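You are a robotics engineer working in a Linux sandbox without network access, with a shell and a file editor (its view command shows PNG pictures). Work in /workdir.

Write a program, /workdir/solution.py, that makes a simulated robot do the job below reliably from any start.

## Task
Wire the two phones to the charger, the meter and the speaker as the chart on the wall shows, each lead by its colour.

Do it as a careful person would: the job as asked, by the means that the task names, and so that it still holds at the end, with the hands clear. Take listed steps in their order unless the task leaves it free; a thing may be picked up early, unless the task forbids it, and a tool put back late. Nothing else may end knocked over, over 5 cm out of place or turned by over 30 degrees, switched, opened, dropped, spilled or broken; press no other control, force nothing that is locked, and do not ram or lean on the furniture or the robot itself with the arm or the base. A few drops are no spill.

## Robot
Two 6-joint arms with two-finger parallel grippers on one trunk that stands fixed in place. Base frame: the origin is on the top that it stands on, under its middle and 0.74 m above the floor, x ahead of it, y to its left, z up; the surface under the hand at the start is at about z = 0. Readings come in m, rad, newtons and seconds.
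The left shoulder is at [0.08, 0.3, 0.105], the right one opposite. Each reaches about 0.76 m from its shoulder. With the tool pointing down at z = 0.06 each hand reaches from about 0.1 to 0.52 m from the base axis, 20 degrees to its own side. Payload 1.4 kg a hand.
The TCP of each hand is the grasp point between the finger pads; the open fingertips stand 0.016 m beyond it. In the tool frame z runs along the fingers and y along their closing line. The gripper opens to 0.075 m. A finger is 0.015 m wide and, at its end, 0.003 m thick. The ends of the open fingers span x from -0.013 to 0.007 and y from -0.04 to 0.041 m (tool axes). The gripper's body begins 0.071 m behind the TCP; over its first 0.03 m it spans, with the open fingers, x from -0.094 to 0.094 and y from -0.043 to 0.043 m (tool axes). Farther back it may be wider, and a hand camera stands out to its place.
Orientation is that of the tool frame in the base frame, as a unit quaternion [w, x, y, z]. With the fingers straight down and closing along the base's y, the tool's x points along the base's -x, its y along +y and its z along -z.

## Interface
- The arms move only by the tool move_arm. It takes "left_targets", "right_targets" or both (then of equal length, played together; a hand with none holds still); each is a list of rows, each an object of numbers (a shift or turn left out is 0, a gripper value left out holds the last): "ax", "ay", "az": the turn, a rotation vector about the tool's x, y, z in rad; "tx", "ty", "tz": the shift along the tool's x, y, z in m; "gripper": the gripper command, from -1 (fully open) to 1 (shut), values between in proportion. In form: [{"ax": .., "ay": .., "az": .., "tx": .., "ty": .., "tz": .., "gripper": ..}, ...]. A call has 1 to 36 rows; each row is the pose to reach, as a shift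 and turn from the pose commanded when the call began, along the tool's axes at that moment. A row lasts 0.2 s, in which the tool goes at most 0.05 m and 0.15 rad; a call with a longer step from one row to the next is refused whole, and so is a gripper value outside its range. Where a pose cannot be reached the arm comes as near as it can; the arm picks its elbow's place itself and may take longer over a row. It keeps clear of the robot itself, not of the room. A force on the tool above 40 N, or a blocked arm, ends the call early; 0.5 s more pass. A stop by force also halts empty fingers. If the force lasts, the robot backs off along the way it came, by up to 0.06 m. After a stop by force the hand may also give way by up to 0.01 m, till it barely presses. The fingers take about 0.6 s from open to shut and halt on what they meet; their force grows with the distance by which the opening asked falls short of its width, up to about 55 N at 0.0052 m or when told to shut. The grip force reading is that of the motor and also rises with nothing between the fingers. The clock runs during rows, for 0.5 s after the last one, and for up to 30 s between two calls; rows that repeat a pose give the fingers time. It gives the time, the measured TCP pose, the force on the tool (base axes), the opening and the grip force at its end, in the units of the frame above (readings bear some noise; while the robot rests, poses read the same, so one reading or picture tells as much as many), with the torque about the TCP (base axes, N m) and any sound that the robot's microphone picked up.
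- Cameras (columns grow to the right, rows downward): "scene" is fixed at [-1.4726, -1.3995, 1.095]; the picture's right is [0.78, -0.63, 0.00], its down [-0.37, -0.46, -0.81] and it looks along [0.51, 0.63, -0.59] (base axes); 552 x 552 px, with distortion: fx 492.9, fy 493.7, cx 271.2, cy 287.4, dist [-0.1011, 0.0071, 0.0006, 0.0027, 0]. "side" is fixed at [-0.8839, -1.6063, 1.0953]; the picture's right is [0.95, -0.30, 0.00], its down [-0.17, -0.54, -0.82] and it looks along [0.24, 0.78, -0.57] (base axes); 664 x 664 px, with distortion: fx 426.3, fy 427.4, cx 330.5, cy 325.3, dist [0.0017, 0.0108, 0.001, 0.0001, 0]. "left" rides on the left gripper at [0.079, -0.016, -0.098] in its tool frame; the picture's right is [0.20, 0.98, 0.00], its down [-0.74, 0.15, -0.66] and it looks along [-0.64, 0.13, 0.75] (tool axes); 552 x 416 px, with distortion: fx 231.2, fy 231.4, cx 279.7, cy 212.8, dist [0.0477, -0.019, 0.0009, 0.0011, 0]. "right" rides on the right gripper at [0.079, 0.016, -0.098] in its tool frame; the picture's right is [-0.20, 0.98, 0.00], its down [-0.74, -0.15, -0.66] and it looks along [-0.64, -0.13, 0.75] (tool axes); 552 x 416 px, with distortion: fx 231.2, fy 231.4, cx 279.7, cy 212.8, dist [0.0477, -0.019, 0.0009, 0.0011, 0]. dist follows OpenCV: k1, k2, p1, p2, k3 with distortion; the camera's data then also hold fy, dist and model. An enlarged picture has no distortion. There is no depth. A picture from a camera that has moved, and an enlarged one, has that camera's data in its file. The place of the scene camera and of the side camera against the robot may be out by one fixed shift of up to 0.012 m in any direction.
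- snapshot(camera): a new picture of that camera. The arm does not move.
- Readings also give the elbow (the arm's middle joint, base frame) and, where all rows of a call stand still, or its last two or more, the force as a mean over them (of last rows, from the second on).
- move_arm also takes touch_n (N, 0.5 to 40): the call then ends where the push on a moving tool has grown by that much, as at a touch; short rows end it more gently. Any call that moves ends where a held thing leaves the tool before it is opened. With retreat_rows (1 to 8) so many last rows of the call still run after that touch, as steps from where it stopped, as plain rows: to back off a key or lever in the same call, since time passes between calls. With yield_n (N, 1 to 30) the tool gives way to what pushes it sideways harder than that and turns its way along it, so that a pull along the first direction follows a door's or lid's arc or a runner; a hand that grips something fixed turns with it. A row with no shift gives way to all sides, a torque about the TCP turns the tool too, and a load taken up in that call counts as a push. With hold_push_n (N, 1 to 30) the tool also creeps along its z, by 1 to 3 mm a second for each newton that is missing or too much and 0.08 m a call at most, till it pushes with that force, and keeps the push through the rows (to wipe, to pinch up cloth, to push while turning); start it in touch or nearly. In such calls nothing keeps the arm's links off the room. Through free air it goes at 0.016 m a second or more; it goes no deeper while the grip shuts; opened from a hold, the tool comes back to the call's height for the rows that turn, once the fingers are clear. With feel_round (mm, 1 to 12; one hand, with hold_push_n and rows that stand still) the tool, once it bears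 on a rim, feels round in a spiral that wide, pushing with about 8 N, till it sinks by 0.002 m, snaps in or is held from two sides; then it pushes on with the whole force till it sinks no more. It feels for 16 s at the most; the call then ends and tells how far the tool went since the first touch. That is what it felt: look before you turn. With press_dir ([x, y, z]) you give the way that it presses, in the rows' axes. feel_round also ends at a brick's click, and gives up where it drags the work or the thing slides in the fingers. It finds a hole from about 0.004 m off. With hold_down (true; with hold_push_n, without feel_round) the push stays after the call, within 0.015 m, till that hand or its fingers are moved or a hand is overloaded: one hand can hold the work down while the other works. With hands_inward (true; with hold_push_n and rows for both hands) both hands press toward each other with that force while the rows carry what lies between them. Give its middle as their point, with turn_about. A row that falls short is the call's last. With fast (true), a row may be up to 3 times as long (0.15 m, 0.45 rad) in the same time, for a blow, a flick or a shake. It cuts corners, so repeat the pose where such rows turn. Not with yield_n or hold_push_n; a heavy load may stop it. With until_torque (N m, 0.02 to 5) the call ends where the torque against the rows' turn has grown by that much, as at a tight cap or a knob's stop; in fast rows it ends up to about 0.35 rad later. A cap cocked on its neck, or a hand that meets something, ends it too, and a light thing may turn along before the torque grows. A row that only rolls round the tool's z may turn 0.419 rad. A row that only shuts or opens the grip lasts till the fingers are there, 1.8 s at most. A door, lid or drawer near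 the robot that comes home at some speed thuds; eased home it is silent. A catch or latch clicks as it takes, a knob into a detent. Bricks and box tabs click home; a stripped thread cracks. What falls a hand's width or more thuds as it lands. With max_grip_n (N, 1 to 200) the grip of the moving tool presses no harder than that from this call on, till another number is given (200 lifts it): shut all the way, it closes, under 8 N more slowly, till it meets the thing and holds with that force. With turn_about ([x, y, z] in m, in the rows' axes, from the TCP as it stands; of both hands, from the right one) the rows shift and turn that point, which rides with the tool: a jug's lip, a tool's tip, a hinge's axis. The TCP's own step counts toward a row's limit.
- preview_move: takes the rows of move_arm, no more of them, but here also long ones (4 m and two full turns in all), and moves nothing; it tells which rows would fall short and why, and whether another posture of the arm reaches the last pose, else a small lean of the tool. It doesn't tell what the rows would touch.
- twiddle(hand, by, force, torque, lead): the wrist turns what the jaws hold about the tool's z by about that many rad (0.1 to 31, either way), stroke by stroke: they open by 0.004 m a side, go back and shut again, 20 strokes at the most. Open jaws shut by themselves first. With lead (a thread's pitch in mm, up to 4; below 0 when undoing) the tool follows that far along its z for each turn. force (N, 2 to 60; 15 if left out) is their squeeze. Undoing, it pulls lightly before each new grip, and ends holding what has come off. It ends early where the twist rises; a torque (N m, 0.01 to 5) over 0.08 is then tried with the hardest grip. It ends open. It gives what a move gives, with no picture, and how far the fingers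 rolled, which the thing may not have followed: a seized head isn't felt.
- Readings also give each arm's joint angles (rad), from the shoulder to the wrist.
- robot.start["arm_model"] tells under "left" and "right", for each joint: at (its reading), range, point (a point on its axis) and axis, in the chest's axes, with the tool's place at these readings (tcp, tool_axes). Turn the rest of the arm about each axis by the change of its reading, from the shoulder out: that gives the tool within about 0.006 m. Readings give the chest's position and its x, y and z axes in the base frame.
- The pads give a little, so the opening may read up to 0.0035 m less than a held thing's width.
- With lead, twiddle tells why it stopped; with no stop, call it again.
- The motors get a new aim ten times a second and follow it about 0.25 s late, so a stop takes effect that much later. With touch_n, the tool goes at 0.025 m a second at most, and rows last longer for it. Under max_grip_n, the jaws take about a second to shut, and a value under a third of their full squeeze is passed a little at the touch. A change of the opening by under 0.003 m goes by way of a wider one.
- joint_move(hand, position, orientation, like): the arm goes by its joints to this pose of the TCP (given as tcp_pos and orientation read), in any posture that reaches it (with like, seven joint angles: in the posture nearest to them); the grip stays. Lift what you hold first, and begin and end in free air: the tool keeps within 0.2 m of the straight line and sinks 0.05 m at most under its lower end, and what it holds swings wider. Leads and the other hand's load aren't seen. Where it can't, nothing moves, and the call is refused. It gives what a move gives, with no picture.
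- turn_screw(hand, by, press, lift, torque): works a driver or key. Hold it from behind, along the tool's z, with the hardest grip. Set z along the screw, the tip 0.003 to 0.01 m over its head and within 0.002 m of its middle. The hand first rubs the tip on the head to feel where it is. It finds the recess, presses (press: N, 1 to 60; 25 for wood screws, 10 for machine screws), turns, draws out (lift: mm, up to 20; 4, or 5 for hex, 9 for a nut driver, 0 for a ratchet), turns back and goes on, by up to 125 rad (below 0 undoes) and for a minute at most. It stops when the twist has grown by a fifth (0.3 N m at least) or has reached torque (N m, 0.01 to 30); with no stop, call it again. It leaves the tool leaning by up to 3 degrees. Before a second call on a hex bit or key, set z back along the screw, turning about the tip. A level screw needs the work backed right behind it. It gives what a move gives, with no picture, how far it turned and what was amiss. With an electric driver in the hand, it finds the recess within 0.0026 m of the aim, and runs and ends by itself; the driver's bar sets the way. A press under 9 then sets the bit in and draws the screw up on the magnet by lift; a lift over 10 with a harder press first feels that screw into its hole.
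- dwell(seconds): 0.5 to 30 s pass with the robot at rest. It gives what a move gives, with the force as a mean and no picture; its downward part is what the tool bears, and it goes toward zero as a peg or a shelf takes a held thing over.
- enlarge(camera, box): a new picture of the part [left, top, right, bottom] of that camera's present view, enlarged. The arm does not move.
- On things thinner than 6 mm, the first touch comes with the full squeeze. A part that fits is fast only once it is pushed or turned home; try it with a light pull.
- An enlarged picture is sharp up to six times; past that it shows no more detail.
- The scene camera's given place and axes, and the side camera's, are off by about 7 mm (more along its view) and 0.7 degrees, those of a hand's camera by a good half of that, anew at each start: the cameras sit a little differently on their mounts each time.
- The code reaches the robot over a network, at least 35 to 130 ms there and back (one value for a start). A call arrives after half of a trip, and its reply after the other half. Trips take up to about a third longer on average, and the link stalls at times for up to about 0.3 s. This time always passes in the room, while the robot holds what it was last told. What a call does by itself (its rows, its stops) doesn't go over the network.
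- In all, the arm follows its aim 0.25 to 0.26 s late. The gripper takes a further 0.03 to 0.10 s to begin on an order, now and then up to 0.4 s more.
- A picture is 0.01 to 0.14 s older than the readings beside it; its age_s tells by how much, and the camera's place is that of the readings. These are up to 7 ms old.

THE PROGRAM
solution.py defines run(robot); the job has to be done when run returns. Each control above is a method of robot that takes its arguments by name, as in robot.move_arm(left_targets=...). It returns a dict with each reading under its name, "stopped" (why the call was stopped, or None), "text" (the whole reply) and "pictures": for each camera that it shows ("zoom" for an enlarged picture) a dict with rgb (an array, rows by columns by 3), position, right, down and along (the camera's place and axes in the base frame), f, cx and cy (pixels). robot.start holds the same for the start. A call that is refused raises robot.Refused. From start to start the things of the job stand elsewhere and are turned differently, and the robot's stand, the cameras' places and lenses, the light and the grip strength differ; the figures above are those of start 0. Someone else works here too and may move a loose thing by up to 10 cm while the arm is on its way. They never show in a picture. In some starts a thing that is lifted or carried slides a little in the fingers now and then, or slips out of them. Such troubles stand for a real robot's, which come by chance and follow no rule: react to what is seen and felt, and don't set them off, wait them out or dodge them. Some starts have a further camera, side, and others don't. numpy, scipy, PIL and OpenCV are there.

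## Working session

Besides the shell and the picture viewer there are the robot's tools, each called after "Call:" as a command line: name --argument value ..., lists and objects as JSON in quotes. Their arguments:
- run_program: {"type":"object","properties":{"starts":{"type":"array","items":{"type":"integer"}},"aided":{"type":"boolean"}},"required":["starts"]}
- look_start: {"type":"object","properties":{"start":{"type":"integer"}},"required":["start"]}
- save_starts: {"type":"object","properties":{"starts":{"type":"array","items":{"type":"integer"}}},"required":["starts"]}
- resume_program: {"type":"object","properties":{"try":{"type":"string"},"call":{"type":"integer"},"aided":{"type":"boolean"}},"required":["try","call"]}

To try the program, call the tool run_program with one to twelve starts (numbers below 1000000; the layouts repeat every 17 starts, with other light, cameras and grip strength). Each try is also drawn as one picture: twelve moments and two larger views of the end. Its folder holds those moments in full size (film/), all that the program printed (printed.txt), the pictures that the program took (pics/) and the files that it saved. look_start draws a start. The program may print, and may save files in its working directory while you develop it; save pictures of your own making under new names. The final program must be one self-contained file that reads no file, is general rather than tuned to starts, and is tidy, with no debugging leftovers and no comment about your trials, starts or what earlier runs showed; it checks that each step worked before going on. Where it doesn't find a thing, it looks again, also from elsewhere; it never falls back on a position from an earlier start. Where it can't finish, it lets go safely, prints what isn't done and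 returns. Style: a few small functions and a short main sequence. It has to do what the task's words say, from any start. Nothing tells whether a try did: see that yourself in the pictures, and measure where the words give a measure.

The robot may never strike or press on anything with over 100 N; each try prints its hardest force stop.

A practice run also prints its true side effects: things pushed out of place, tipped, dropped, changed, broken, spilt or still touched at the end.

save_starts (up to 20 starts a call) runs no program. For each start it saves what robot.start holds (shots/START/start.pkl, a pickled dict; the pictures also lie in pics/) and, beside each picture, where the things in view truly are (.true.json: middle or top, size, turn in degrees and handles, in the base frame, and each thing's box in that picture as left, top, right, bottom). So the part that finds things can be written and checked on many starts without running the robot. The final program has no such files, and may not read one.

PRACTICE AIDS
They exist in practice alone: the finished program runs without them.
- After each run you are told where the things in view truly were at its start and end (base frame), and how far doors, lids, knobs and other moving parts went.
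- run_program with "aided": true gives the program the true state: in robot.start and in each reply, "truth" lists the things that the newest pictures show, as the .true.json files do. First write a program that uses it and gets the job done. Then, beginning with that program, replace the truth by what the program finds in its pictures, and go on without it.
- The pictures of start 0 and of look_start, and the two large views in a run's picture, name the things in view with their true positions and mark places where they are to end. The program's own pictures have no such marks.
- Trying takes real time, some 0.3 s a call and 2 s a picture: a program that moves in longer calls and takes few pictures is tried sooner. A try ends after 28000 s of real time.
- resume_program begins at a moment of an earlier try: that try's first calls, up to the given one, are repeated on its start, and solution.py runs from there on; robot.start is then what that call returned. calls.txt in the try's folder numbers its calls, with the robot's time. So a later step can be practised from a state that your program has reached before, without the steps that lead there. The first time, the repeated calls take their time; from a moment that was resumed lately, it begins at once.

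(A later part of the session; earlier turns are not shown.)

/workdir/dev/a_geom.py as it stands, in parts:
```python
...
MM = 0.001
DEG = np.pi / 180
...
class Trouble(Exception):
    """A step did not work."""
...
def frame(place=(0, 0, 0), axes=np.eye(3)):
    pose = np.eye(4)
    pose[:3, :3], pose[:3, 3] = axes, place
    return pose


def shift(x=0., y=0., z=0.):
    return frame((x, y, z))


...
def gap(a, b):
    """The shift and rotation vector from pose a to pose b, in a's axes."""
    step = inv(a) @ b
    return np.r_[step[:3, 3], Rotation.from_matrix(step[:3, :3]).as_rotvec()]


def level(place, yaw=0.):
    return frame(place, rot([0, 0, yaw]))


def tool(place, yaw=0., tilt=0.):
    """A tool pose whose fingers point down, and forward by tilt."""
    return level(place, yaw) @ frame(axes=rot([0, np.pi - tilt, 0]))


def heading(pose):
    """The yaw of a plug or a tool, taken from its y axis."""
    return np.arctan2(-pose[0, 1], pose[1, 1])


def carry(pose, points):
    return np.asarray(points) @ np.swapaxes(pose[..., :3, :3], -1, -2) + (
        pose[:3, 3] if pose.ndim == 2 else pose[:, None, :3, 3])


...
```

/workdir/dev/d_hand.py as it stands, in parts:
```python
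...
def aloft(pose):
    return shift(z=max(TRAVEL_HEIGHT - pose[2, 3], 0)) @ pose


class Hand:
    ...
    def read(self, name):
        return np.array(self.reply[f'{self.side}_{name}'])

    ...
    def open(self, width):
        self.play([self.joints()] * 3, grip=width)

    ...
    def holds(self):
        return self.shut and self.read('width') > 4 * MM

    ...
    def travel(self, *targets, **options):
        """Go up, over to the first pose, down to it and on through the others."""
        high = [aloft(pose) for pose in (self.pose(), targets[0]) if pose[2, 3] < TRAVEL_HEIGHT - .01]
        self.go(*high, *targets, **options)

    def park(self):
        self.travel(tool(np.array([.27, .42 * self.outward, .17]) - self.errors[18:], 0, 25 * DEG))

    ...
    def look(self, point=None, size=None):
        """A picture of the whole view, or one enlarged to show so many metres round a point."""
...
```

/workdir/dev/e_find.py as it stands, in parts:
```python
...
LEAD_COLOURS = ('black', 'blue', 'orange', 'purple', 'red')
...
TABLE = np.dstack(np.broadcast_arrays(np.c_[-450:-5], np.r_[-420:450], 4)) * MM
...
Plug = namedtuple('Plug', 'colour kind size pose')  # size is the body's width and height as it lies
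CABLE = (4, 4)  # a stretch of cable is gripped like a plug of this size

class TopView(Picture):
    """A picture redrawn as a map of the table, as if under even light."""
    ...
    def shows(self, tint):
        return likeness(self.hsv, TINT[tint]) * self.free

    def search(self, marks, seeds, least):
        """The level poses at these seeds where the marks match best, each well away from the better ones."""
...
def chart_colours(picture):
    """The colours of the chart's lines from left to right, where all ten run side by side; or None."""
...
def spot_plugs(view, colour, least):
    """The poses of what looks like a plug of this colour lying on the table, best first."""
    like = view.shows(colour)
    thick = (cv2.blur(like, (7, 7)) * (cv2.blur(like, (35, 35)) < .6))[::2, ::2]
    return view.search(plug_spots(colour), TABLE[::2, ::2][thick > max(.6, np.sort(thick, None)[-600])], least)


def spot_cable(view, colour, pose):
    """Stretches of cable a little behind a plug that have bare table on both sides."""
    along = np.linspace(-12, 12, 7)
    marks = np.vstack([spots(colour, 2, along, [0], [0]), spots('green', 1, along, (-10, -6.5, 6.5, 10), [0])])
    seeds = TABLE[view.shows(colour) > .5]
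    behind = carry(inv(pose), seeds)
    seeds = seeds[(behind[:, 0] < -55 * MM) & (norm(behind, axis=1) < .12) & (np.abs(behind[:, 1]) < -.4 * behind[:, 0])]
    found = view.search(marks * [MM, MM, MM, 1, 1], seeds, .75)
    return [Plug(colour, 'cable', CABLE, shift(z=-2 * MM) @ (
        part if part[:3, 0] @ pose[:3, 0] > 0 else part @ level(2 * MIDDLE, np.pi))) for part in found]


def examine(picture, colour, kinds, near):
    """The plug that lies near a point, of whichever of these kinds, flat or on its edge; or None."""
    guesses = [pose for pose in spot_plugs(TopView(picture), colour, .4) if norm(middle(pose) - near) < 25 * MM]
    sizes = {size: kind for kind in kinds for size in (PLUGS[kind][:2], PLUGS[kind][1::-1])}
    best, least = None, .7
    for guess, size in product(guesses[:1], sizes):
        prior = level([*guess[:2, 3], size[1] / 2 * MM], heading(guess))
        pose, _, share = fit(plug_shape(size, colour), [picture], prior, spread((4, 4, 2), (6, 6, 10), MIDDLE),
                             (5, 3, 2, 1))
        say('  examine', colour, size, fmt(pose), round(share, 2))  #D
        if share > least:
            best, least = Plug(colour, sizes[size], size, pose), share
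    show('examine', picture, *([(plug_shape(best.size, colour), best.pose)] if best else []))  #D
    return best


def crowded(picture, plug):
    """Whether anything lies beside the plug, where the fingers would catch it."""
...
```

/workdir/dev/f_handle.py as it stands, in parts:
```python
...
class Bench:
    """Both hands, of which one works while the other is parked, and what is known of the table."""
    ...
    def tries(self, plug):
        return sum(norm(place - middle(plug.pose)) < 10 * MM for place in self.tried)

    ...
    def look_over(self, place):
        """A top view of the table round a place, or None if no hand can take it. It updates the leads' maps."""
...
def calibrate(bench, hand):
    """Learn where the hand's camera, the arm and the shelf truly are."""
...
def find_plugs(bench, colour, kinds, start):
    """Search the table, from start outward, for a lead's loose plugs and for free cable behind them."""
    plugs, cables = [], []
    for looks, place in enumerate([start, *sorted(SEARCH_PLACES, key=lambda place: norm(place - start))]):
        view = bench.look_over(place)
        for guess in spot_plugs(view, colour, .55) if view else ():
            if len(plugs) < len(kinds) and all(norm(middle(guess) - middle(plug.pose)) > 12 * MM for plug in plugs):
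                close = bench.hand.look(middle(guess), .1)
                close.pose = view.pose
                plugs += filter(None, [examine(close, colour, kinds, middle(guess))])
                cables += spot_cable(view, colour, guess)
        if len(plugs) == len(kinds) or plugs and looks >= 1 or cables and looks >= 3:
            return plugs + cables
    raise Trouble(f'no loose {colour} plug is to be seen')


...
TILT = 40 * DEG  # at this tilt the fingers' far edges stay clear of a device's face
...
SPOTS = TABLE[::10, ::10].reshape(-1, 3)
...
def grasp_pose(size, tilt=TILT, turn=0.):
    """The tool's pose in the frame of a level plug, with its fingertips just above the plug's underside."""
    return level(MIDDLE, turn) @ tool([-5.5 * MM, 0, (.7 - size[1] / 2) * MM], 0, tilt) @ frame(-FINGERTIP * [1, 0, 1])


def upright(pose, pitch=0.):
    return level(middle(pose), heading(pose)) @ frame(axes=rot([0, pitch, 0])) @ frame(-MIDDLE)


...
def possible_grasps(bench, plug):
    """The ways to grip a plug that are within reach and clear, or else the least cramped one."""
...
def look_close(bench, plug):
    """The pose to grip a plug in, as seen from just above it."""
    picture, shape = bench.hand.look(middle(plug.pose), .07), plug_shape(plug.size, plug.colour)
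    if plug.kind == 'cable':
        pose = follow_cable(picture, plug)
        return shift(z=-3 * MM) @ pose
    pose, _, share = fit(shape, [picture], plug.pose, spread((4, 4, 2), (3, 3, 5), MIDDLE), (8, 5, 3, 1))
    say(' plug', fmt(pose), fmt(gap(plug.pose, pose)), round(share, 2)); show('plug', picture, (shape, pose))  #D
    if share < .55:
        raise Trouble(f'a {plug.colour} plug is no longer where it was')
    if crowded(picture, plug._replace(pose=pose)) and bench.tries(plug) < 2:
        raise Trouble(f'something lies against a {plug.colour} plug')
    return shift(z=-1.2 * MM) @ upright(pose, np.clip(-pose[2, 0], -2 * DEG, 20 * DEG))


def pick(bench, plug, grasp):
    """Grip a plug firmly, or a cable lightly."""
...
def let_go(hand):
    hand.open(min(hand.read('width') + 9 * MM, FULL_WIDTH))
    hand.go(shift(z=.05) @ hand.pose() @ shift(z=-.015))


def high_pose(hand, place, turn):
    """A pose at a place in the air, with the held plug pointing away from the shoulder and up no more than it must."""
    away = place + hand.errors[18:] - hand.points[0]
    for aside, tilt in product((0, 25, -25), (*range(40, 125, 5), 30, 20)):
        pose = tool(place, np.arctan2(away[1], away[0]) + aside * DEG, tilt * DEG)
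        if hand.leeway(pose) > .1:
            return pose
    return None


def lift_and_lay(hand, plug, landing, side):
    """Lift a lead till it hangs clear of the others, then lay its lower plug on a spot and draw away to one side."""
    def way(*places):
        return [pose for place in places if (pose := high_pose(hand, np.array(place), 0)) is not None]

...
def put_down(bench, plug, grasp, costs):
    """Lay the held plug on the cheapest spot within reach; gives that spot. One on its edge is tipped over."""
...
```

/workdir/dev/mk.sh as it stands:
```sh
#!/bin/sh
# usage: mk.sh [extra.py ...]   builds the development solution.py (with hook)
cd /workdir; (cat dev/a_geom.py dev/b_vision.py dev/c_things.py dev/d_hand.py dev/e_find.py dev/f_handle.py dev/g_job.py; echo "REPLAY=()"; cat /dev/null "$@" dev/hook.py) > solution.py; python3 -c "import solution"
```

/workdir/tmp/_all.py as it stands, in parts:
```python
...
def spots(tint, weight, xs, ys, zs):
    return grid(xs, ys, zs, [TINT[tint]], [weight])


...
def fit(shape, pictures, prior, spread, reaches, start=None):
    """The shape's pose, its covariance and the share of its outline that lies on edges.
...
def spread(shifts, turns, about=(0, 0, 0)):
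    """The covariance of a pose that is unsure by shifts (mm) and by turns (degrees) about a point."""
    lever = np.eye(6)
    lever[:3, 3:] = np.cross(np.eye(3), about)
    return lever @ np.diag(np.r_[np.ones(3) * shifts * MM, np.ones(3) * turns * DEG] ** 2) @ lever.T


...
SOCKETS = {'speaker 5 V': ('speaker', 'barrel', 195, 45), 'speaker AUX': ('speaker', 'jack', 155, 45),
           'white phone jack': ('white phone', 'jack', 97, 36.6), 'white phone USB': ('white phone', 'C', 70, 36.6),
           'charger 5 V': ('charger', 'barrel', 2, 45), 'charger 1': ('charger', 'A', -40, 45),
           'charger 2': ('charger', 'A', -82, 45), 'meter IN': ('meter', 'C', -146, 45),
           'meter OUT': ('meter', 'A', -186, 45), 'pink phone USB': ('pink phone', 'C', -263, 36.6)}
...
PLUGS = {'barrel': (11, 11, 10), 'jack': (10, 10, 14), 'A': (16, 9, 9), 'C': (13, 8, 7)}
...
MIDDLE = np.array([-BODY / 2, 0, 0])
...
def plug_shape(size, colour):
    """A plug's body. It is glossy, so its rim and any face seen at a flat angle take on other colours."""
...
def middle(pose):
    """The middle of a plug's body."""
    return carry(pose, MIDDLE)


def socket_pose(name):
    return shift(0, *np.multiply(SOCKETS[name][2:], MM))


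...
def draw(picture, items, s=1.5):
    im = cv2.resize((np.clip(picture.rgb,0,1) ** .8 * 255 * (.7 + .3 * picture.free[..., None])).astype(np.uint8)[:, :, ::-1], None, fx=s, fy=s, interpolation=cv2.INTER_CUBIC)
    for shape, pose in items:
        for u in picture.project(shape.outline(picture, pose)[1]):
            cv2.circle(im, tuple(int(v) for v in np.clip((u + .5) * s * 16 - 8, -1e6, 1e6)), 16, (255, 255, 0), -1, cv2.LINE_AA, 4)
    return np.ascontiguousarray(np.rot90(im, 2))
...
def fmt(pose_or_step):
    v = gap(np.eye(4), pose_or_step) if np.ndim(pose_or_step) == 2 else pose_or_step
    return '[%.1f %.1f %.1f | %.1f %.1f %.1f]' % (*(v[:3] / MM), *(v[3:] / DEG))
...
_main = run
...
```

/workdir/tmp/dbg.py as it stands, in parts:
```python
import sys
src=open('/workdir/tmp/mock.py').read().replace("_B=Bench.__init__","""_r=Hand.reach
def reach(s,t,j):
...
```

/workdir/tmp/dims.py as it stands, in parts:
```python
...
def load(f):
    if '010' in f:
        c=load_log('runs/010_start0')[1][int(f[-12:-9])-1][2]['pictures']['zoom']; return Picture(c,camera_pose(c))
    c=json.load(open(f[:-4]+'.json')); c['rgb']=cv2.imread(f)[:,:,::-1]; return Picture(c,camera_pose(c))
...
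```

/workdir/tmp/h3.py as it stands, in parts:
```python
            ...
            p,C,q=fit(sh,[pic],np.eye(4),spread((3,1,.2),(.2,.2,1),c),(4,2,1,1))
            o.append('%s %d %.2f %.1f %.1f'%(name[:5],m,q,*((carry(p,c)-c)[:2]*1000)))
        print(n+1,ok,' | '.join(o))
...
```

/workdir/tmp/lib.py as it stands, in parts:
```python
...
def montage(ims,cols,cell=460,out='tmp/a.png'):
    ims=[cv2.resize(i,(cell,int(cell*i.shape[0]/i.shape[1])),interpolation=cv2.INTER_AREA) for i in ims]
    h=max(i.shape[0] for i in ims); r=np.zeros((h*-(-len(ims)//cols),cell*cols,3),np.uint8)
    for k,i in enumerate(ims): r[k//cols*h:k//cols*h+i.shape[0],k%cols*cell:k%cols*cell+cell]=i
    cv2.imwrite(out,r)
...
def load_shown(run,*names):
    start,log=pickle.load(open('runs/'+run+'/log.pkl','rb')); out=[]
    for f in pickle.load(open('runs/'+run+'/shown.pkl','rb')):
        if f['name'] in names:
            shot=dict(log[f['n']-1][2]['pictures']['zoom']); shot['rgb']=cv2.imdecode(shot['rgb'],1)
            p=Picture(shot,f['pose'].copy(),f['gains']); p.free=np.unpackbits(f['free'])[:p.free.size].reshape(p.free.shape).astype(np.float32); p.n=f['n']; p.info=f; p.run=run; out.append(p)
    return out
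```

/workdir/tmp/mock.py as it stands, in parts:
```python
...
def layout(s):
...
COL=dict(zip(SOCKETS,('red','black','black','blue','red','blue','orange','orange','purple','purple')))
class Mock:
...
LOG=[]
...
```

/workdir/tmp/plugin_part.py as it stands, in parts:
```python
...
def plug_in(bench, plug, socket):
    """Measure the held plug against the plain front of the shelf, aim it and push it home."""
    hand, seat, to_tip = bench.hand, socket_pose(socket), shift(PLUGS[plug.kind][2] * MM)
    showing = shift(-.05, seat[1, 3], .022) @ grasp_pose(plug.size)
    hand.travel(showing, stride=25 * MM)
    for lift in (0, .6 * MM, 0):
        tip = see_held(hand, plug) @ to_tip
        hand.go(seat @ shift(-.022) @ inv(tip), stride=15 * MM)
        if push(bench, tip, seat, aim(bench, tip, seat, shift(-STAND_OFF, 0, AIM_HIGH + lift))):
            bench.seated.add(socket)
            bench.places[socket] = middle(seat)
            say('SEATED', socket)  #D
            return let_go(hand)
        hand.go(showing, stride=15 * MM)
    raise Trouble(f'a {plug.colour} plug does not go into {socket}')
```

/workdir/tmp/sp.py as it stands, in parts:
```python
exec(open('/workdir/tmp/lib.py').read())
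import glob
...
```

```bash
cd /workdir && python3 - <<'EOF'
def sub(path, old, new, count=1):
    s=open(path).read(); assert s.count(old)>=1,(path,old); open(path,'w').write(s.replace(old,new,count))
s=open('dev/e_find.py').read()
a=s.index('def spot_cable'); b=s.index('def examine')
s=s[:a]+'''def spot_cable(view, colour, near):
    """Stretches of cable that lie near a pose and have bare table on both sides, nearest first."""
    along = np.linspace(-12, 12, 7)
    marks = np.vstack([spots(colour, 2, along, [0], [0]), spots('green', 1, along, (-10, -6.5, 6.5, 10), [0])])
    seeds = TABLE[(view.shows(colour) > .5) & (norm(TABLE - middle(near), axis=2) < 35 * MM)]
    parts = [part if part[:3, 0] @ near[:3, 0] > 0 else part @ level(2 * MIDDLE, np.pi)
             for part in view.search(marks * [MM, MM, MM, 1, 1], seeds, .7)]
    parts.sort(key=lambda part: norm(middle(part) - middle(near)))
    return [Plug(colour, 'cable', CABLE, shift(z=-2 * MM) @ part) for part in parts]


'''+s[b:]
s=s.replace("CABLE = (4, 4)  # a stretch of cable is gripped like a plug of this size","CABLE, CABLE_GRIP = (4, 4), .08  # a cable is gripped like a plug of this size, about so far behind the real one")
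open('dev/e_find.py','w').write(s)
sub('dev/f_handle.py','cables += spot_cable(view, colour, guess)','cables += spot_cable(view, colour, guess @ shift(-CABLE_GRIP))')
sub('dev/f_handle.py','''        pose = follow_cable(picture, plug)
        return shift(z=-3 * MM) @ pose
''','''        parts = spot_cable(TopView(picture), plug.colour, plug.pose)
        say(' cable', [fmt(gap(plug.pose, part.pose)) for part in parts]); show('cable', picture, *[(shape, part.pose) for part in parts[:1]])  #D
        if not parts:
            raise Trouble(f'the {plug.colour} cable does not lie free')
        return shift(z=-3 * MM) @ parts[0].pose
''')
sub('dev/f_handle.py','def high_pose(hand, place, turn):','def high_pose(hand, place):')
sub('dev/f_handle.py','high_pose(hand, np.array(place), 0)','high_pose(hand, np.array(place))')
p=open('tmp/plugin_part.py').read().replace("            bench.places[socket] = middle(seat)\n","")
open('dev/f_handle.py','a').write('\n\n'+p)
EOF
cat > dev/g_job.py <<'EOF'


# ---------------------------------------------------------------- the leads

LOOP_DEPTH, LOOP_MARGIN = -.195, .025  # how far a connected lead's loop reaches, behind and beside its sockets
SPAN = .22  # plugs of one lead that are farther apart drag each other
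MOST_MOVES, ROUNDS = 6, 1
Move = namedtuple('Move', 'cost plug grasp socket direct landing')


class Lead:
    """A lead with its two sockets, left one first."""

    def __init__(self, colour, sockets):
        self.colour, self.sockets = colour, sockets
        self.ys = [socket_pose(name)[1, 3] for name in sockets]
        self.front = np.array([-.12, np.mean(self.ys), 0])
        self.place = self.front  # where its loose plugs were last

    def loose(self, bench):
        return [name for name in self.sockets if name not in bench.seated]

    def other(self, socket):
        return self.sockets[socket == self.sockets[0]]

    def side(self, socket):
        """1 for the left end and -1 for the right one."""
        return 1 if socket == self.sockets[0] else -1

    def covers(self, places):
        """Whether its loop will lie over these places."""
        inside = np.abs(places[:, 1] - np.mean(self.ys)) < np.ptp(self.ys) / 2 + LOOP_MARGIN
        return inside & (places[:, 0] > LOOP_DEPTH)

    def costs(self, bench, socket, anchor):
        """For each spot on the table, how badly it suits the plug of a socket when the other end is at anchor."""
        others = np.max([shown for colour, shown in bench.maps.items() if colour != self.colour], 0)
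        risk = cv2.GaussianBlur(cv2.dilate(others, np.ones((27, 35))), (0, 0), 12)[::10, ::10].ravel()
        x, y, beside = SPOTS[:, 0], SPOTS[:, 1], (SPOTS[:, 1] - anchor[1]) * self.side(socket)
        awkward = (beside < .05) | (norm(SPOTS - anchor, axis=1) > SPAN) | (x + bench.hand.errors[18] < .27)
        return np.hypot(x + .12, beside - .08) + .35 * risk + .4 * awkward + ((x > -.08) | (y < -.32))


def read_chart(bench):
    """The leads that the chart on the wall shows."""
    for x, y in ((-.12, -.03), (-.06, -.03), (-.12, .04)):
        bench.hand.travel(tool((x, y, .23), 0, 80 * DEG))
        picture = bench.hand.look(np.array([.2, -.035, .2]), .52)
        show('chart', picture)  #D
        colours = chart_colours(picture)
        if colours:
            return [Lead(colour, [name for name, line in zip(SOCKETS, colours) if line == colour])
                    for colour in LEAD_COLOURS]
    raise Trouble('the chart cannot be read')


def put_in_order(bench, leads):
    """The order in which the loops of connected leads come to lie over the fewest loose plugs."""
    views, seen = [view for y in (.19, -.02, -.23) if (view := bench.look_over([-.13, y]))], {}
    for lead in leads:
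        places = [middle(pose) for view in views for pose in spot_plugs(view, lead.colour, .8)]
        say('survey', lead.colour, np.round(np.array(places) * 1000).tolist())  #D
        if places:
            seen[lead], lead.place = np.array(places), np.median(places, 0)

    def buried(order):
        return sum(np.any([earlier.covers(seen[lead]) for earlier in order[:i]], 0).mean() ** 2
                   for i, lead in enumerate(order) if i and lead in seen)

    say('ORDER', [lead.colour for lead in min(permutations(leads), key=buried)], buried(min(permutations(leads), key=buried)))  #D
    return min(permutations(leads), key=buried)


def possible_moves(bench, lead, plug):
    """The ways to take a plug straight into a socket, or else to a better spot, with their costs."""
    loose, grip = lead.loose(bench), grasp_pose(plug.size)
    for grasp, socket in product(possible_grasps(bench, plug), loose):
        if plug.kind not in (SOCKETS[socket][1], 'cable'):
            continue
        hand, seat, landing = grasp.hand, socket_pose(socket), None
        leeway = hand.leeway(upright(plug.pose) @ grip, seat @ grip, aloft(seat @ grip))
        direct = plug.kind != 'cable' and grasp[1:] == (TILT, 0) and leeway > .08
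        if direct:
            cost = .5 * max(.25 - leeway, 0) + .03 * (plug.kind != 'A')
        else:
            cost = 1 + (plug.kind == 'cable') + .2 * grasp.turn + abs(grasp.tilt - 22 * DEG)
            cost -= .3 * hand.outward * (seat[1, 3] + hand.errors[19])
        if len(loose) == 2:
            inward = hand.outward * (np.r_[seat[1, 3], SPOTS[:, 1]] + hand.errors[19])
            anchor = seat[:3, 3] + [0, hand.outward * max(-.1 - inward[0], 0), 0]
            costs = lead.costs(bench, lead.other(socket), anchor) + (inward[1:] < -.2)
            cost, landing = cost + costs.min(), SPOTS[costs.argmin()]
        yield Move(cost + 2.5 * bench.tries(plug) + .005 * (hand is not bench.hand), plug, grasp, socket, direct, landing)


def make_move(bench, lead, move):
    """Pick up a plug, free the lead if both ends are loose, and plug in or, failing that, lay the plug down."""
    hand, anchor = move.grasp.hand, socket_pose(lead.other(move.socket))[:3, 3]
    say('MOVE', lead.colour, move.socket, move.plug.size, fmt(move.plug.pose), move.direct, hand.side, round(move.grasp.tilt / DEG), round(move.grasp.turn), 'cost %.2f' % move.cost, move.landing if move.landing is None else move.landing[:2] * 1000, hand.reply['clock'])  #D
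    lead.place = middle(move.plug.pose)
    pick(bench, move.plug, move.grasp)
    try:
        if move.landing is not None:
            lead.place = anchor = move.landing
            lift_and_lay(hand, move.plug, move.landing, lead.side(move.socket))
        if move.direct:
            return plug_in(bench, move.plug, move.socket)
    except bench.mishaps as mishap:
        if not hand.holds():
            raise
        print(f'Laying a plug down again: {mishap}')
    lead.place = put_down(bench, move.plug, move.grasp, lead.costs(bench, move.socket, anchor))


def connect(bench, lead):
    """Make the cheapest move with a lead, again and again, till both of its ends are in."""
    for _ in range(MOST_MOVES):
        loose = lead.loose(bench)
        if not loose:
            return
        try:
            if norm(lead.place - lead.front) > .1 and len(loose) == 2:
                bench.look_over(lead.front)
            plugs = find_plugs(bench, lead.colour, [SOCKETS[name][1] for name in loose], lead.place)
            moves = [move for plug in plugs for move in possible_moves(bench, lead, plug)]
            if not moves:
                raise Trouble(f'the {lead.colour} lead is out of reach')
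            make_move(bench, lead, min(moves, key=lambda move: move.cost))
        except bench.mishaps as mishap:
            print(f'Trying again: {mishap}')
            with suppress(*bench.mishaps):
                let_go(bench.hand)


def inspect(bench, leads):
    """Look whether each plug is still in its socket."""
    colours = {name: lead.colour for lead in leads for name in lead.sockets}
    for y in (.135, -.04, -.205):
        view = bench.look_over([-.06, y])
        for name in [name for name in bench.seated if view and abs(socket_pose(name)[1, 3] - y) < .07]:
            seat, shape = socket_pose(name), plug_shape(PLUGS[SOCKETS[name][1]][:2], colours[name])
            picture = bench.hand.look(middle(seat), .08)
            picture.pose = view.pose
            pose, _, share = fit(shape, [picture], seat, spread((3, 1, 1), (1, 1, 1)), (4, 2, 1))
            say('inspect', name, fmt(gap(seat, pose)), round(share, 2)); show('inspect', picture, (shape, pose))  #D


def run(robot):
    bench = Bench(robot)
    try:
        for hand in bench.hands:
            calibrate(bench, hand)
        leads = put_in_order(bench, read_chart(bench))
        for _ in range(ROUNDS):
            for lead in leads:
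                connect(bench, lead)
            inspect(bench, leads)
            if len(bench.seated) == len(SOCKETS):
                break
        bench.hand.park()
    except bench.mishaps as mishap:
        print(f'Giving up: {mishap}')
    empty = [name for name in SOCKETS if name not in bench.seated]
    print(f'Not plugged in: {", ".join(empty)}' if empty else 'All five leads are plugged in.')
EOF
sh dev/mk.sh && cat > tmp/cr.py <<'EOF'
exec(open('/workdir/tmp/lib.py').read())
import glob
show=lambda *a:None; OUT=[]
say=lambda *a:OUT.append(a)
ims=[]
for r in sorted(glob.glob('runs/01[478]_*')):
    if not os.path.exists(r+'/shown.pkl'): continue
    for p in load_shown(r[5:],'plug'):
        plug=Plug(*p.info['args']['plug'])._replace(pose=p.info['poses'][0]); OUT.clear()
        c=crowded(p,plug); v=OUT[0][1]; print(r[5:],p.n,plug.colour,plug.size,v,fmt(plug.pose))
        if v>.25:
            im=draw(p,[(plug_shape(plug.size,plug.colour),plug.pose)]); cv2.putText(im,'%s %d %.2f'%(r[5:],p.n,v),(5,30),0,1,(0,255,255),2); ims.append(im)
montage(ims,4,345)
EOF
python3 tmp/cr.py
```

```text
014_start0 52 blue (13, 8) 0.0 [-77.1 -252.3 1.7 | 0.1 0.5 -10.6]
014_start0 69 blue (13, 8) 0.0 [-160.2 -229.5 2.6 | -1.0 1.4 27.0]
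014_start0 90 purple (13, 8) 0.0 [-161.4 -89.6 3.0 | -0.2 0.6 3.5]
014_start0 105 purple (16, 9) 0.0 [-160.0 -35.5 4.4 | 0.1 0.2 64.0]
014_start0 140 purple (13, 8) 0.0 [-83.1 -271.2 2.3 | 0.5 3.5 -19.3]
014_start0 212 purple (13, 8) 0.0 [-37.4 -314.0 1.9 | -0.0 2.8 -16.8]
014_start0 269 red (11, 11) 0.11 [-76.0 -120.9 4.5 | 0.5 1.0 60.6]
014_start0 288 red (11, 11) 0.0 [-125.7 -93.8 4.8 | 0.5 1.1 65.2]
014_start0 305 red (11, 11) 0.0 [-119.6 -55.2 5.0 | -0.7 4.8 35.3]
014_start0 328 orange (13, 8) 0.0 [-85.7 55.3 4.1 | -0.4 1.1 20.1]
014_start0 409 orange (16, 9) 0.0 [-108.7 87.5 4.6 | 0.5 0.6 70.9]
014_start0 442 orange (13, 8) 0.0 [-38.9 -145.8 1.8 | -0.2 0.9 -7.7]
014_start0 518 orange (13, 8) 0.0 [-181.2 -165.5 5.2 | 15.2 -3.4 -31.9]
014_start0 536 orange (13, 8) 0.0 [-105.6 -122.5 4.1 | 12.4 1.7 -0.1]
014_start0 549 orange (13, 8) 0.0 [-88.6 -134.4 3.5 | 9.2 3.0 1.2]
014_start0 623 orange (13, 8) 0.0 [-209.3 -188.4 5.3 | 13.9 -4.3 -42.1]
014_start0 643 black (10, 10) 0.0 [-80.4 176.7 4.0 | -0.4 0.0 -12.3]
014_start0 674 black (10, 10) 0.0 [-65.9 233.0 5.1 | 0.6 1.0 33.5]
014_start0 706 red (11, 11) 0.0 [-110.8 -48.8 3.3 | 3.4 5.3 29.1]
014_start0 773 red (11, 11) 1.0 [-91.7 24.5 5.9 | -2.4 25.5 -152.5]
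014_start0 834 red (11, 11) 1.0 [-94.4 23.1 1.8 | 3.8 20.6 -162.0]
014_start0 881 red (11, 11) 1.0 [-90.6 22.0 4.8 | 0.7 27.8 -147.8]
014_start0 928 red (11, 11) 1.0 [-92.5 22.2 5.1 | -0.2 27.7 -149.8]
014_start0 975 red (11, 11) 1.0 [-93.0 21.7 4.6 | -1.8 27.8 -149.1]
014_start0 1037 red (11, 11) 1.0 [-94.6 23.4 1.9 | 3.5 21.0 -161.5]
014_start0 1092 red (11, 11) 1.0 [-83.5 25.6 7.5 | -8.9 -20.1 160.4]
014_start0 1140 red (11, 11) 1.0 [-93.5 21.0 4.9 | 0.6 25.3 -147.3]
014_start0 1209 red (11, 11) 1.0 [-38.8 -1.9 3.9 | -0.4 0.1 -32.6]
014_start0 1220 blue (13, 8) 0.0 [-184.4 -189.0 3.5 | -0.7 1.3 29.7]
014_start0 1237 blue (16, 9) 0.0 [-131.2 -286.8 2.7 | -0.2 1.5 -60.7]
014_start0 1254 blue (13, 8) 0.0 [-113.4 -46.0 3.0 | 0.2 1.1 -3.8]
014_start0 1335 blue (16, 9) 0.0 [-181.0 -121.1 3.5 | -0.2 0.6 -39.0]
014_start0 1366 blue (13, 8) 0.0 [-189.7 93.0 5.0 | 0.8 0.5 81.4]
014_start0 1436 blue (13, 8) 0.0 [-190.8 135.2 6.4 | -10.5 -3.1 46.7]
014_start0 1506 blue (13, 8) 0.0 [-240.0 90.1 7.5 | -14.2 -5.0 40.1]
014_start0 1572 blue (13, 8) 0.0 [-191.6 58.1 6.7 | -0.0 0.9 17.1]
014_start0 1643 blue (13, 8) 0.0 [-191.3 95.5 5.3 | -14.1 -0.9 19.9]
014_start10 75 blue (16, 9) 0.0 [-145.4 -280.8 2.5 | 0.5 0.6 -32.5]
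014_start10 92 blue (13, 8) 0.02 [-113.5 -236.9 2.9 | 0.3 1.2 -3.6]
014_start10 111 purple (13, 8) 0.02 [-31.9 -166.5 3.1 | -0.8 2.3 15.0]
014_start10 182 purple (16, 9) 0.17 [-45.8 -113.0 3.9 | 0.1 0.8 27.5]
014_start10 238 purple (13, 8) 0.0 [-69.9 -279.1 1.8 | 0.8 1.0 -29.7]
014_start10 313 orange (13, 8) 0.0 [-51.3 59.6 2.9 | 0.1 0.7 -10.6]
014_start10 386 orange (16, 9) 0.0 [-55.6 82.6 3.4 | -0.6 0.5 41.0]
014_start10 419 orange (13, 8) 0.0 [-49.9 -138.5 3.6 | -0.2 0.5 -8.3]
014_start10 503 orange (13, 8) 0.0 [-109.2 -176.6 4.4 | -0.0 0.7 -45.4]
014_start10 577 orange (13, 8) 0.0 [-85.9 -129.8 3.8 | -0.4 1.0 -0.2]
014_start10 649 orange (13, 8) 0.0 [-143.2 -174.7 4.5 | 0.1 0.7 -52.3]
014_start10 731 orange (13, 8) 0.0 [-84.1 -149.1 3.7 | -0.4 0.7 0.6]
014_start10 809 orange (13, 8) 0.0 [-72.4 -128.7 3.6 | -0.3 0.8 -7.1]
014_start10 879 orange (13, 8) 0.0 [-99.7 -167.0 3.7 | -0.2 0.6 -27.9]
014_start10 957 orange (13, 8) 0.0 [-69.3 -128.0 3.5 | -0.1 0.8 0.4]
014_start10 1040 black (10, 10) 0.01 [-36.7 197.6 4.0 | 1.1 0.1 6.3]
014_start10 1069 black (10, 10) 0.0 [-43.7 253.5 5.2 | 1.1 1.2 30.9]
014_start10 1126 red (11, 11) 0.11 [-96.1 -3.7 4.7 | -0.4 0.7 -10.6]
014_start10 1163 red (11, 11) 0.18 [-109.5 -51.6 5.1 | -0.6 0.7 -71.5]
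014_start10 1203 blue (13, 8) 0.0 [-198.1 -263.2 4.0 | -1.9 1.0 -0.4]
014_start10 1220 blue (16, 9) 0.0 [-186.8 -292.7 5.0 | -0.3 0.8 -42.2]
014_start10 1237 blue (13, 8) 0.0 [-217.5 -61.3 3.6 | -1.2 0.6 21.2]
014_start10 1267 blue (13, 8) 0.0 [-217.9 -61.9 4.0 | -1.5 1.0 21.2]
014_start10 1297 blue (13, 8) 0.0 [-218.0 -61.7 4.2 | -1.4 0.8 21.0]
014_start10 1327 blue (13, 8) 0.0 [-218.0 -61.5 3.8 | -1.3 1.0 21.2]
014_start10 1357 blue (13, 8) 0.0 [-217.0 -61.3 4.0 | -1.3 0.9 21.3]
014_start10 1387 blue (13, 8) 0.0 [-217.7 -61.5 4.0 | -1.4 1.0 21.3]
014_start10 1417 blue (13, 8) 0.0 [-217.9 -61.6 4.1 | -1.4 0.8 21.1]
014_start10 1447 blue (13, 8) 0.0 [-217.7 -61.7 3.6 | -1.1 0.5 21.2]
014_start2 46 blue (16, 9) 0.0 [-152.2 -286.8 3.0 | 0.1 0.8 -12.0]
014_start2 63 blue (13, 8) 0.0 [-138.4 -233.9 3.2 | -0.4 1.4 4.6]
014_start2 82 purple (13, 8) 0.0 [-74.4 -173.1 3.8 | 0.7 0.6 -23.9]
014_start2 159 purple (16, 9) 0.0 [-65.5 -151.8 4.3 | -0.9 0.9 34.8]
014_start2 190 purple (13, 8) 0.0 [-51.6 -272.9 3.0 | 0.5 1.0 -24.3]
014_start2 264 purple (13, 8) 0.0 [-45.4 -306.9 2.8 | 0.3 1.1 -20.3]
014_start2 336 purple (13, 8) 0.0 [-33.7 -264.7 3.6 | -0.5 1.7 -2.1]
014_start2 416 purple (13, 8) 0.0 [-38.2 -234.3 4.8 | -0.3 1.5 11.2]
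014_start2 482 purple (13, 8) 0.0 [-47.2 -290.8 3.2 | 0.2 1.1 -12.6]
014_start2 562 purple (13, 8) 0.0 [-38.8 -249.3 3.6 | -0.1 1.5 5.2]
014_start2 642 red (11, 11) 0.0 [-117.1 -82.2 5.2 | -0.6 1.5 -12.5]
014_start2 661 red (11, 11) 0.0 [-181.2 -113.7 5.4 | -0.8 0.9 -24.9]
014_start2 686 orange (13, 8) 0.0 [-40.6 42.0 2.7 | 0.1 1.2 6.5]
014_start2 764 orange (16, 9) 0.0 [-60.8 55.1 3.2 | -0.5 1.2 39.8]
014_start2 797 orange (13, 8) 0.0 [-69.5 -163.9 4.1 | -0.4 0.8 -25.0]
014_start2 869 orange (13, 8) 0.0 [-65.3 -120.0 3.9 | -0.2 1.5 0.1]
014_start2 887 orange (13, 8) 0.0 [-82.0 -147.9 4.1 | -0.7 1.2 -1.0]
014_start2 961 orange (13, 8) 0.0 [-103.4 -118.5 4.1 | -1.1 1.0 0.2]
014_start2 1031 orange (13, 8) 0.0 [-67.5 -163.3 3.8 | -0.4 1.0 -23.5]
014_start2 1109 orange (13, 8) 0.05 [-65.3 -119.4 3.6 | -0.8 1.3 -0.3]
014_start2 1174 black (10, 10) 0.0 [-73.6 159.0 2.5 | -0.3 -0.8 -25.8]
014_start2 1211 black (10, 10) 0.0 [-46.6 214.0 3.4 | 1.2 -0.6 23.7]
014_start2 1245 red (11, 11) 1.0 [-106.8 -30.2 2.7 | 3.1 0.6 2.5]
014_start2 1262 red (11, 11) 0.0 [-196.6 -124.6 5.3 | -1.2 1.2 -54.2]
014_start2 1293 red (11, 11) 1.0 [-175.2 125.2 8.2 | -1.1 -1.6 30.9]
014_start2 1329 blue (13, 8) 1.0 [-186.7 -199.4 4.5 | -1.6 1.4 15.3]
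014_start2 1346 blue (16, 9) 1.0 [-183.0 -284.8 5.6 | -0.8 0.9 -46.1]
014_start2 1361 blue (13, 8) 0.0 [-217.3 -36.2 3.9 | -1.1 1.5 30.1]
014_start2 1392 blue (16, 9) 1.0 [-182.4 -140.6 4.5 | -0.3 1.3 -70.5]
014_start4 46 blue (16, 9) 0.0 [-155.0 -211.2 2.8 | -0.5 1.3 -4.0]
014_start4 65 purple (13, 8) 0.0 [-70.8 -171.2 2.7 | -0.6 1.4 6.3]
014_start4 128 purple (16, 9) 0.01 [-75.4 -114.2 4.5 | -0.4 1.5 12.3]
014_start4 168 blue (13, 8) 0.0 [-151.4 -157.0 3.6 | -0.9 2.1 -2.1]
014_start4 188 orange (13, 8) 0.0 [-64.8 65.1 2.9 | -0.6 1.1 16.0]
014_start4 264 orange (16, 9) 0.08 [-88.0 82.8 5.7 | -0.1 0.9 51.0]
014_start4 274 orange (16, 9) 0.0 [-88.1 78.5 3.5 | -0.7 0.9 50.6]
014_start4 306 orange (13, 8) 0.0 [-71.4 -166.2 3.2 | 0.5 0.4 -27.0]
014_start4 339 black (10, 10) 0.0 [-165.9 142.8 4.9 | -0.3 -0.3 8.9]
014_start4 368 black (10, 10) 0.11 [-168.8 217.8 4.3 | 5.6 0.9 72.6]
014_start4 400 red (11, 11) 0.0 [-112.4 -9.6 5.7 | -0.7 1.5 0.2]
014_start4 417 red (11, 11) 0.1 [-116.1 -57.5 5.7 | -1.3 1.2 -59.4]
014_start4 452 red (11, 11) 0.0 [-88.0 199.2 3.8 | -0.5 1.2 31.7]
014_start4 490 blue (13, 8) 0.0 [-196.5 -192.4 6.4 | -1.6 1.1 -4.0]
014_start4 512 blue (16, 9) 0.0 [-195.7 -258.7 2.1 | 0.4 0.9 -70.3]
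014_start4 528 blue (13, 8) 0.0 [-126.6 -41.9 3.6 | -1.6 1.0 -15.8]
014_start4 597 blue (16, 9) 0.01 [-184.9 -97.6 6.2 | -0.5 1.5 -69.0]
014_start4 628 blue (13, 8) 0.0 [-175.8 102.7 4.5 | -0.6 0.8 63.0]
014_start4 642 blue (13, 8) 0.0 [-202.2 129.5 5.3 | -8.5 -3.1 48.6]
017_start17 38 purple (16, 9) 1.0 [-165.3 -35.3 3.1 | 0.2 0.1 4.0]
017_start24 38 purple (16, 9) 0.01 [-91.2 -139.6 4.6 | 0.9 3.1 -21.8]
017_start25 38 purple (16, 9) 0.0 [-64.2 -152.7 2.8 | 0.0 0.6 -18.3]
017_start33 38 purple (16, 9) 0.0 [-39.4 -108.2 2.4 | -0.3 0.2 8.8]
018_start13 35 black (10, 10) 0.0 [-82.3 159.0 3.3 | -0.8 -1.3 -33.2]
018_start13 54 black (10, 10) 0.0 [-128.3 250.4 4.0 | 1.1 -0.5 33.0]
018_start5 35 black (10, 10) 0.0 [-85.2 127.5 4.0 | -0.4 -1.3 -25.6]
018_start5 54 black (10, 10) 0.0 [-125.6 252.6 4.3 | 0.6 -0.3 30.2]
018_start6 41 black (10, 10) 0.0 [-65.8 207.6 4.0 | -0.2 -1.0 -1.0]
018_start6 54 black (10, 10) 0.0 [-65.4 262.3 3.9 | 0.1 -0.8 -1.1]
018_start6 67 black (10, 10) 0.0 [-66.2 207.3 4.1 | -0.3 -0.3 -1.1]
018_start6 80 black (10, 10) 0.0 [-65.2 262.7 4.2 | 0.1 -1.2 -1.2]
018_start6 98 purple (16, 9) 0.0 [-81.8 -136.0 3.1 | -0.4 0.4 14.6]
018_start6 117 purple (13, 8) 0.0 [-110.7 -213.9 2.5 | 0.3 0.4 -37.4]
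018_start9 35 black (10, 10) 0.0 [-106.4 192.4 4.9 | 0.9 1.7 36.9]
018_start9 54 black (10, 10) 0.0 [-144.4 247.9 4.2 | 0.9 0.0 36.0]
018_start9 90 black (10, 10) 0.0 [-144.6 183.6 3.8 | 0.1 1.0 -39.8]
018_start9 109 black (10, 10) 0.0 [-141.2 236.8 3.7 | 0.1 3.6 36.6]
018_start9 152 purple (16, 9) 0.0 [-81.9 -125.8 4.1 | 0.5 0.7 -16.4]
018_start9 171 purple (13, 8) 0.0 [-116.5 -210.4 2.4 | 0.1 0.8 -34.8]
018_start9 190 purple (16, 9) 0.0 [-127.2 -143.2 4.0 | -0.8 2.0 52.0]
018_start9 209 purple (13, 8) 0.0 [-128.8 -195.5 2.9 | 1.6 4.5 -33.4]
```

View /workdir/tmp/a.png

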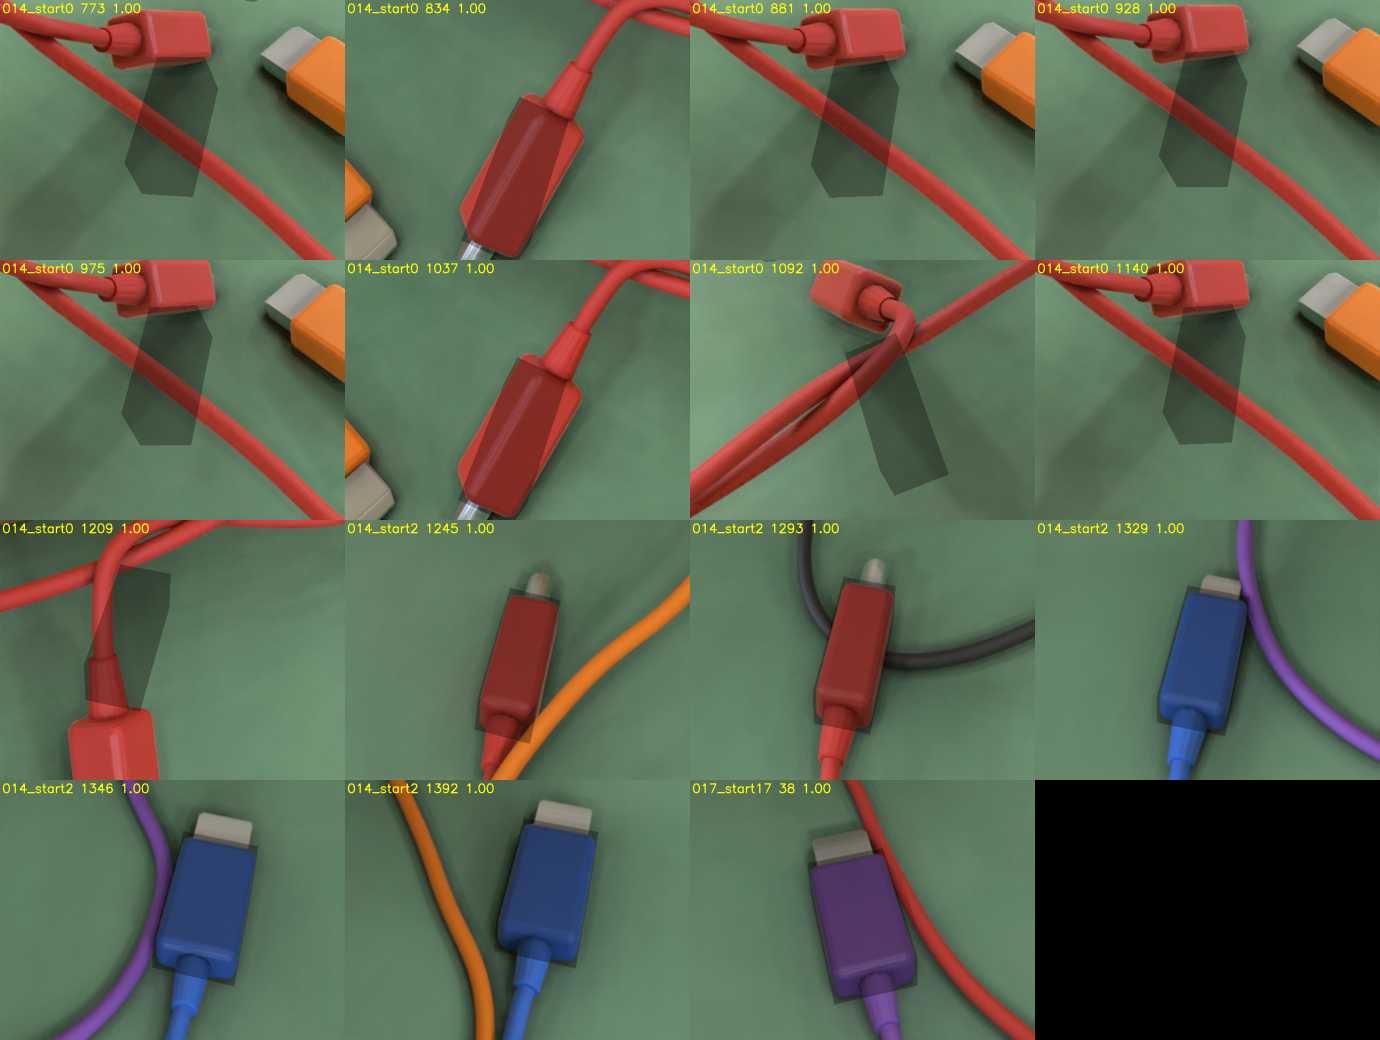

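```bash
cd /workdir && python3 - <<'EOF'
s=open('tmp/mock.py').read()
a=s.index('LOG=[]')
s=s[:a]+'''LOG=[]
Mock.dwell=lambda s,**k:s.r
def say(*a):
    if a[0] in('MOVE','PUT','ORDER'): LOG.append(a)
    if VERB and a[0] in('MOVE','PUT','ORDER','SEATED','WAY'): print(*a)
def px(p): return tuple(((np.array(p)[:2]-TABLE[0,0,:2])/MM).astype(int)[::-1].tolist())
class TopView:
    def __init__(s,p): s.pose=p.pose; s.free=np.ones(TABLE.shape[:2])
    def shows(s,c):
        m=np.zeros(TABLE.shape[:2],np.float32); ends=[]
        for n in SOCKETS:
            if COL[n]==c:
                w=socket_pose(n) if n in B.seated else W[n]
                cv2.line(m,px(carry(w,[0,0,0])),px(carry(w,[-.18,0,0])),1,4); cv2.line(m,px(carry(w,[0,0,0])),px(carry(w,[-.026,0,0])),1,12); ends.append(px(carry(w,[-.19,0,0])))
        cv2.line(m,*ends,1,4); return m
def spot_plugs(p,c,least): return [W[n] for n in SOCKETS if COL[n]==c and n not in B.seated]
def spot_cable(*a): return []
def examine(p,c,kinds,near):
    n=min((n for n in SOCKETS if COL[n]==c and n not in B.seated),key=lambda n:norm(middle(W[n])-near)); k=SOCKETS[n][1]; return Plug(c,k,PLUGS[k][:2],W[n])
def fit(shape,pics,prior,*a): return prior,None,1.
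crowded=lambda *a:False
_push=push
def push(bench,tip,seat,pose):
    def loc(*a):
        bench.hand.heard='snap' if np.random.rand()<.3 else ''; p=bench.hand.look(); p.pose=shift(.004)@p.pose; return p,True
    bench.locate=loc; ok=_push(bench,tip,seat,pose); del bench.locate; return ok
_mp=make_move
def make_move(bench,lead,m):
    W['size']=m.plug.size
    _mp(bench,lead,m); W[m.socket]=level([*lead.place[:2],.004])@frame(-MIDDLE)
    if m.landing is not None: W[lead.other(m.socket)]=level([*m.landing[:2],.004],-lead.side(m.socket)*.6)@frame(-MIDDLE)
_hp=high_pose
def high_pose(hand,place):
    p=_hp(hand,place)
    if p is None: print('   no high pose',hand.side,place+hand.errors[18:])
    else: say('WAY',place,round(heading(p)/DEG),round(np.arccos(-p[2,2])/DEG))
    return p
_B=Bench.__init__
def init(s,robot):
    global H,B; _B(s,robot); H={h.side:h for h in s.hands}; B=s
    for h in s.hands: h.errors[18:20]=O
Bench.__init__=init
VERB=len(sys.argv)==2
for s in map(int,sys.argv[1:] or range(17)):
    O,P=layout(s); W={}
    for c in P:
        for n,p in zip([n for n in SOCKETS if COL[n]==c],P[c]): W[n]=p
    R=Mock(pickle.load(open(f'shots/{s}/start.pkl','rb'))); LOG.clear(); t=time.time(); _main(R)
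    print(s,'t',round(R.t),'calls',R.calls,'pics',R.pics,'lim %.2f'%R.lim,'cpu %.0f'%(time.time()-t),' '.join((a[1][:3]+('' if a[5] else '>')+a[6][0]+('' if a[10] is None else '%s%s(%d,%d)'%(SOCKETS[a[2]][1][0],a[9][5:],*a[10]))) if a[0]=='MOVE' else '(%d,%d,%d)'%(a[1][0],a[1][1],a[2]) if a[0]=='PUT' else '%.2f'%a[2] for a in LOG))
'''
open('tmp/mock.py','w').write(s)
EOF
nproc; (python3 tmp/mock.py 0 1 2 3 > tmp/m_a.txt 2>&1 & python3 tmp/mock.py 4 5 6 7 > tmp/m_b.txt 2>&1 & python3 tmp/mock.py 8 9 10 11 > tmp/m_c.txt 2>&1 & python3 tmp/mock.py 12 13 14 15 16 > tmp/m_d.txt 2>&1; wait); cat tmp/m_?.txt | grep -v "All five"
```

```text
2
0 t 410 calls 191 pics 132 lim 0.08 cpu 53 0.50 purrC0.03(-120,-180) purr orarA0.04(-110,-140) orar blalj0.03(-120,180) blal redlb0.08(-120,60) redl blurA0.02(-120,50) blur
Trying again: a place is out of reach
Trying again: a place is out of reach
1 t 511 calls 228 pics 147 lim 0.10 cpu 75 0.25 oralA0.09(-160,-220) orar bla>lj1.23(-120,80) (-120,160,0) blalj0.03(-120,180) blal redrb0.07(-120,50) redl blu>rA1.03(-120,50) (-120,-40,0) blurA0.02(-120,50) blul purlA0.00(-120,-270) purr
2 t 450 calls 211 pics 150 lim 0.09 cpu 59 1.00 blalj0.03(-120,180) blal redlb0.16(-80,200) redl blulC0.08(-120,-40) blul purlA0.00(-120,-270) purr oralA0.03(-120,-140) oral
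3 t 440 calls 203 pics 140 lim 0.10 cpu 57 0.25 oralA0.08(-100,-220) orar blalj0.03(-120,180) blal redlb0.08(-120,60) redl blurA0.02(-120,50) blul purrA0.00(-120,-270) purr
4 t 445 calls 208 pics 144 lim 0.11 cpu 52 0.75 oralA0.07(-100,-230) orar blalj0.03(-120,180) blal redlb0.08(-120,60) redl blurA0.02(-120,50) blul purrA0.00(-120,-270) purr
5 t 428 calls 203 pics 141 lim 0.10 cpu 53 0.50 blalj0.03(-120,180) blal orarC0.09(-80,-90) orar redlb0.08(-120,60) redl blurC0.08(-120,-40) blur purrA0.00(-120,-270) purr
6 t 486 calls 217 pics 146 lim 0.08 cpu 76 0.50 oralC0.11(-80,-10) oral blalj0.03(-120,180) blal redrb0.07(-120,50) redl blu>rA1.03(-120,50) (-120,-40,0) blurA0.02(-120,50) blul purlA0.00(-120,-270) purr
Trying again: a place is out of reach
7 t 458 calls 214 pics 146 lim 0.09 cpu 61 0.50 oralC0.11(-150,0) oral bla>lj0.91(-120,70) (-120,150,0) blalj0.03(-120,180) blal redlb0.08(-120,60) redl blulA0.02(-120,50) blul purlA0.00(-120,-270) purr
Laying a plug down again: a place is out of reach
8 t 515 calls 240 pics 168 lim 0.10 cpu 63 0.50 oralA0.08(-150,-230) orar blalj0.03(-120,180) blal redlb0.08(-120,60) redl blurC0.06(-120,-40) (-120,50,0) blulA0.02(-120,50) blul purrA0.00(-120,-270) purr
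Trying again: a place is out of reach
9 t 502 calls 233 pics 166 lim 0.13 cpu 62 0.25 oralA0.09(-80,-230) orar blalj0.03(-120,180) blal redrb0.07(-120,50) redl blurA0.02(-120,50) blul purlA0.00(-120,-270) purr
   no high pose left [0.24 0.29 0.15]
10 t 450 calls 213 pics 146 lim 0.12 cpu 62 1.00 blalj0.04(-120,180) blal redlb0.13(-130,30) red>l (-130,30,0) redl blulC0.08(-120,-40) blul purrA0.00(-120,-270) purr oralA0.03(-120,-140) oral
   no high pose left [0.25 0.26 0.15]
   no high pose left [0.25 0.27 0.15]
11 t 391 calls 184 pics 128 lim 0.08 cpu 54 0.50 oralC0.10(-80,-30) oral blalj0.03(-120,180) blal redlb0.08(-120,60) redl blulC0.08(-120,-40) blul purlA0.00(-120,-270) purl
Trying again: a place is out of reach
12 t 432 calls 196 pics 135 lim 0.02 cpu 49 0.00 purrA0.00(-120,-270) purr oralC0.03(-120,-70) oral blalj0.03(-120,180) blal redrb0.07(-120,50) redl blurA0.02(-120,50) blul
Trying again: a place is out of reach
13 t 428 calls 199 pics 138 lim 0.11 cpu 55 0.50 oralC0.12(-120,20) oral blalj0.03(-120,180) blal redlb0.08(-120,60) redl blurA0.02(-120,50) blul purrA0.00(-120,-270) purr
Trying again: a place is out of reach
Trying again: a place is out of reach
14 t 449 calls 210 pics 149 lim 0.10 cpu 66 0.25 oralC0.04(-120,-70) oral blalj0.03(-120,180) blal redlb0.08(-120,60) redl blurA0.02(-120,50) blul purrA0.00(-120,-270) purr
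15 t 447 calls 214 pics 154 lim 0.10 cpu 58 0.50 orarC0.12(-110,20) orar blalj0.03(-120,180) blal redlb0.08(-120,60) redl blurA0.02(-120,50) blur purrA0.00(-120,-270) purr
16 t 404 calls 185 pics 124 lim 0.10 cpu 31 0.25 purrA0.02(-120,-250) purr oralA0.04(-100,-140) orar blalj0.03(-120,180) blal redlb0.08(-120,60) redl blurC0.06(-120,-40) blur
```

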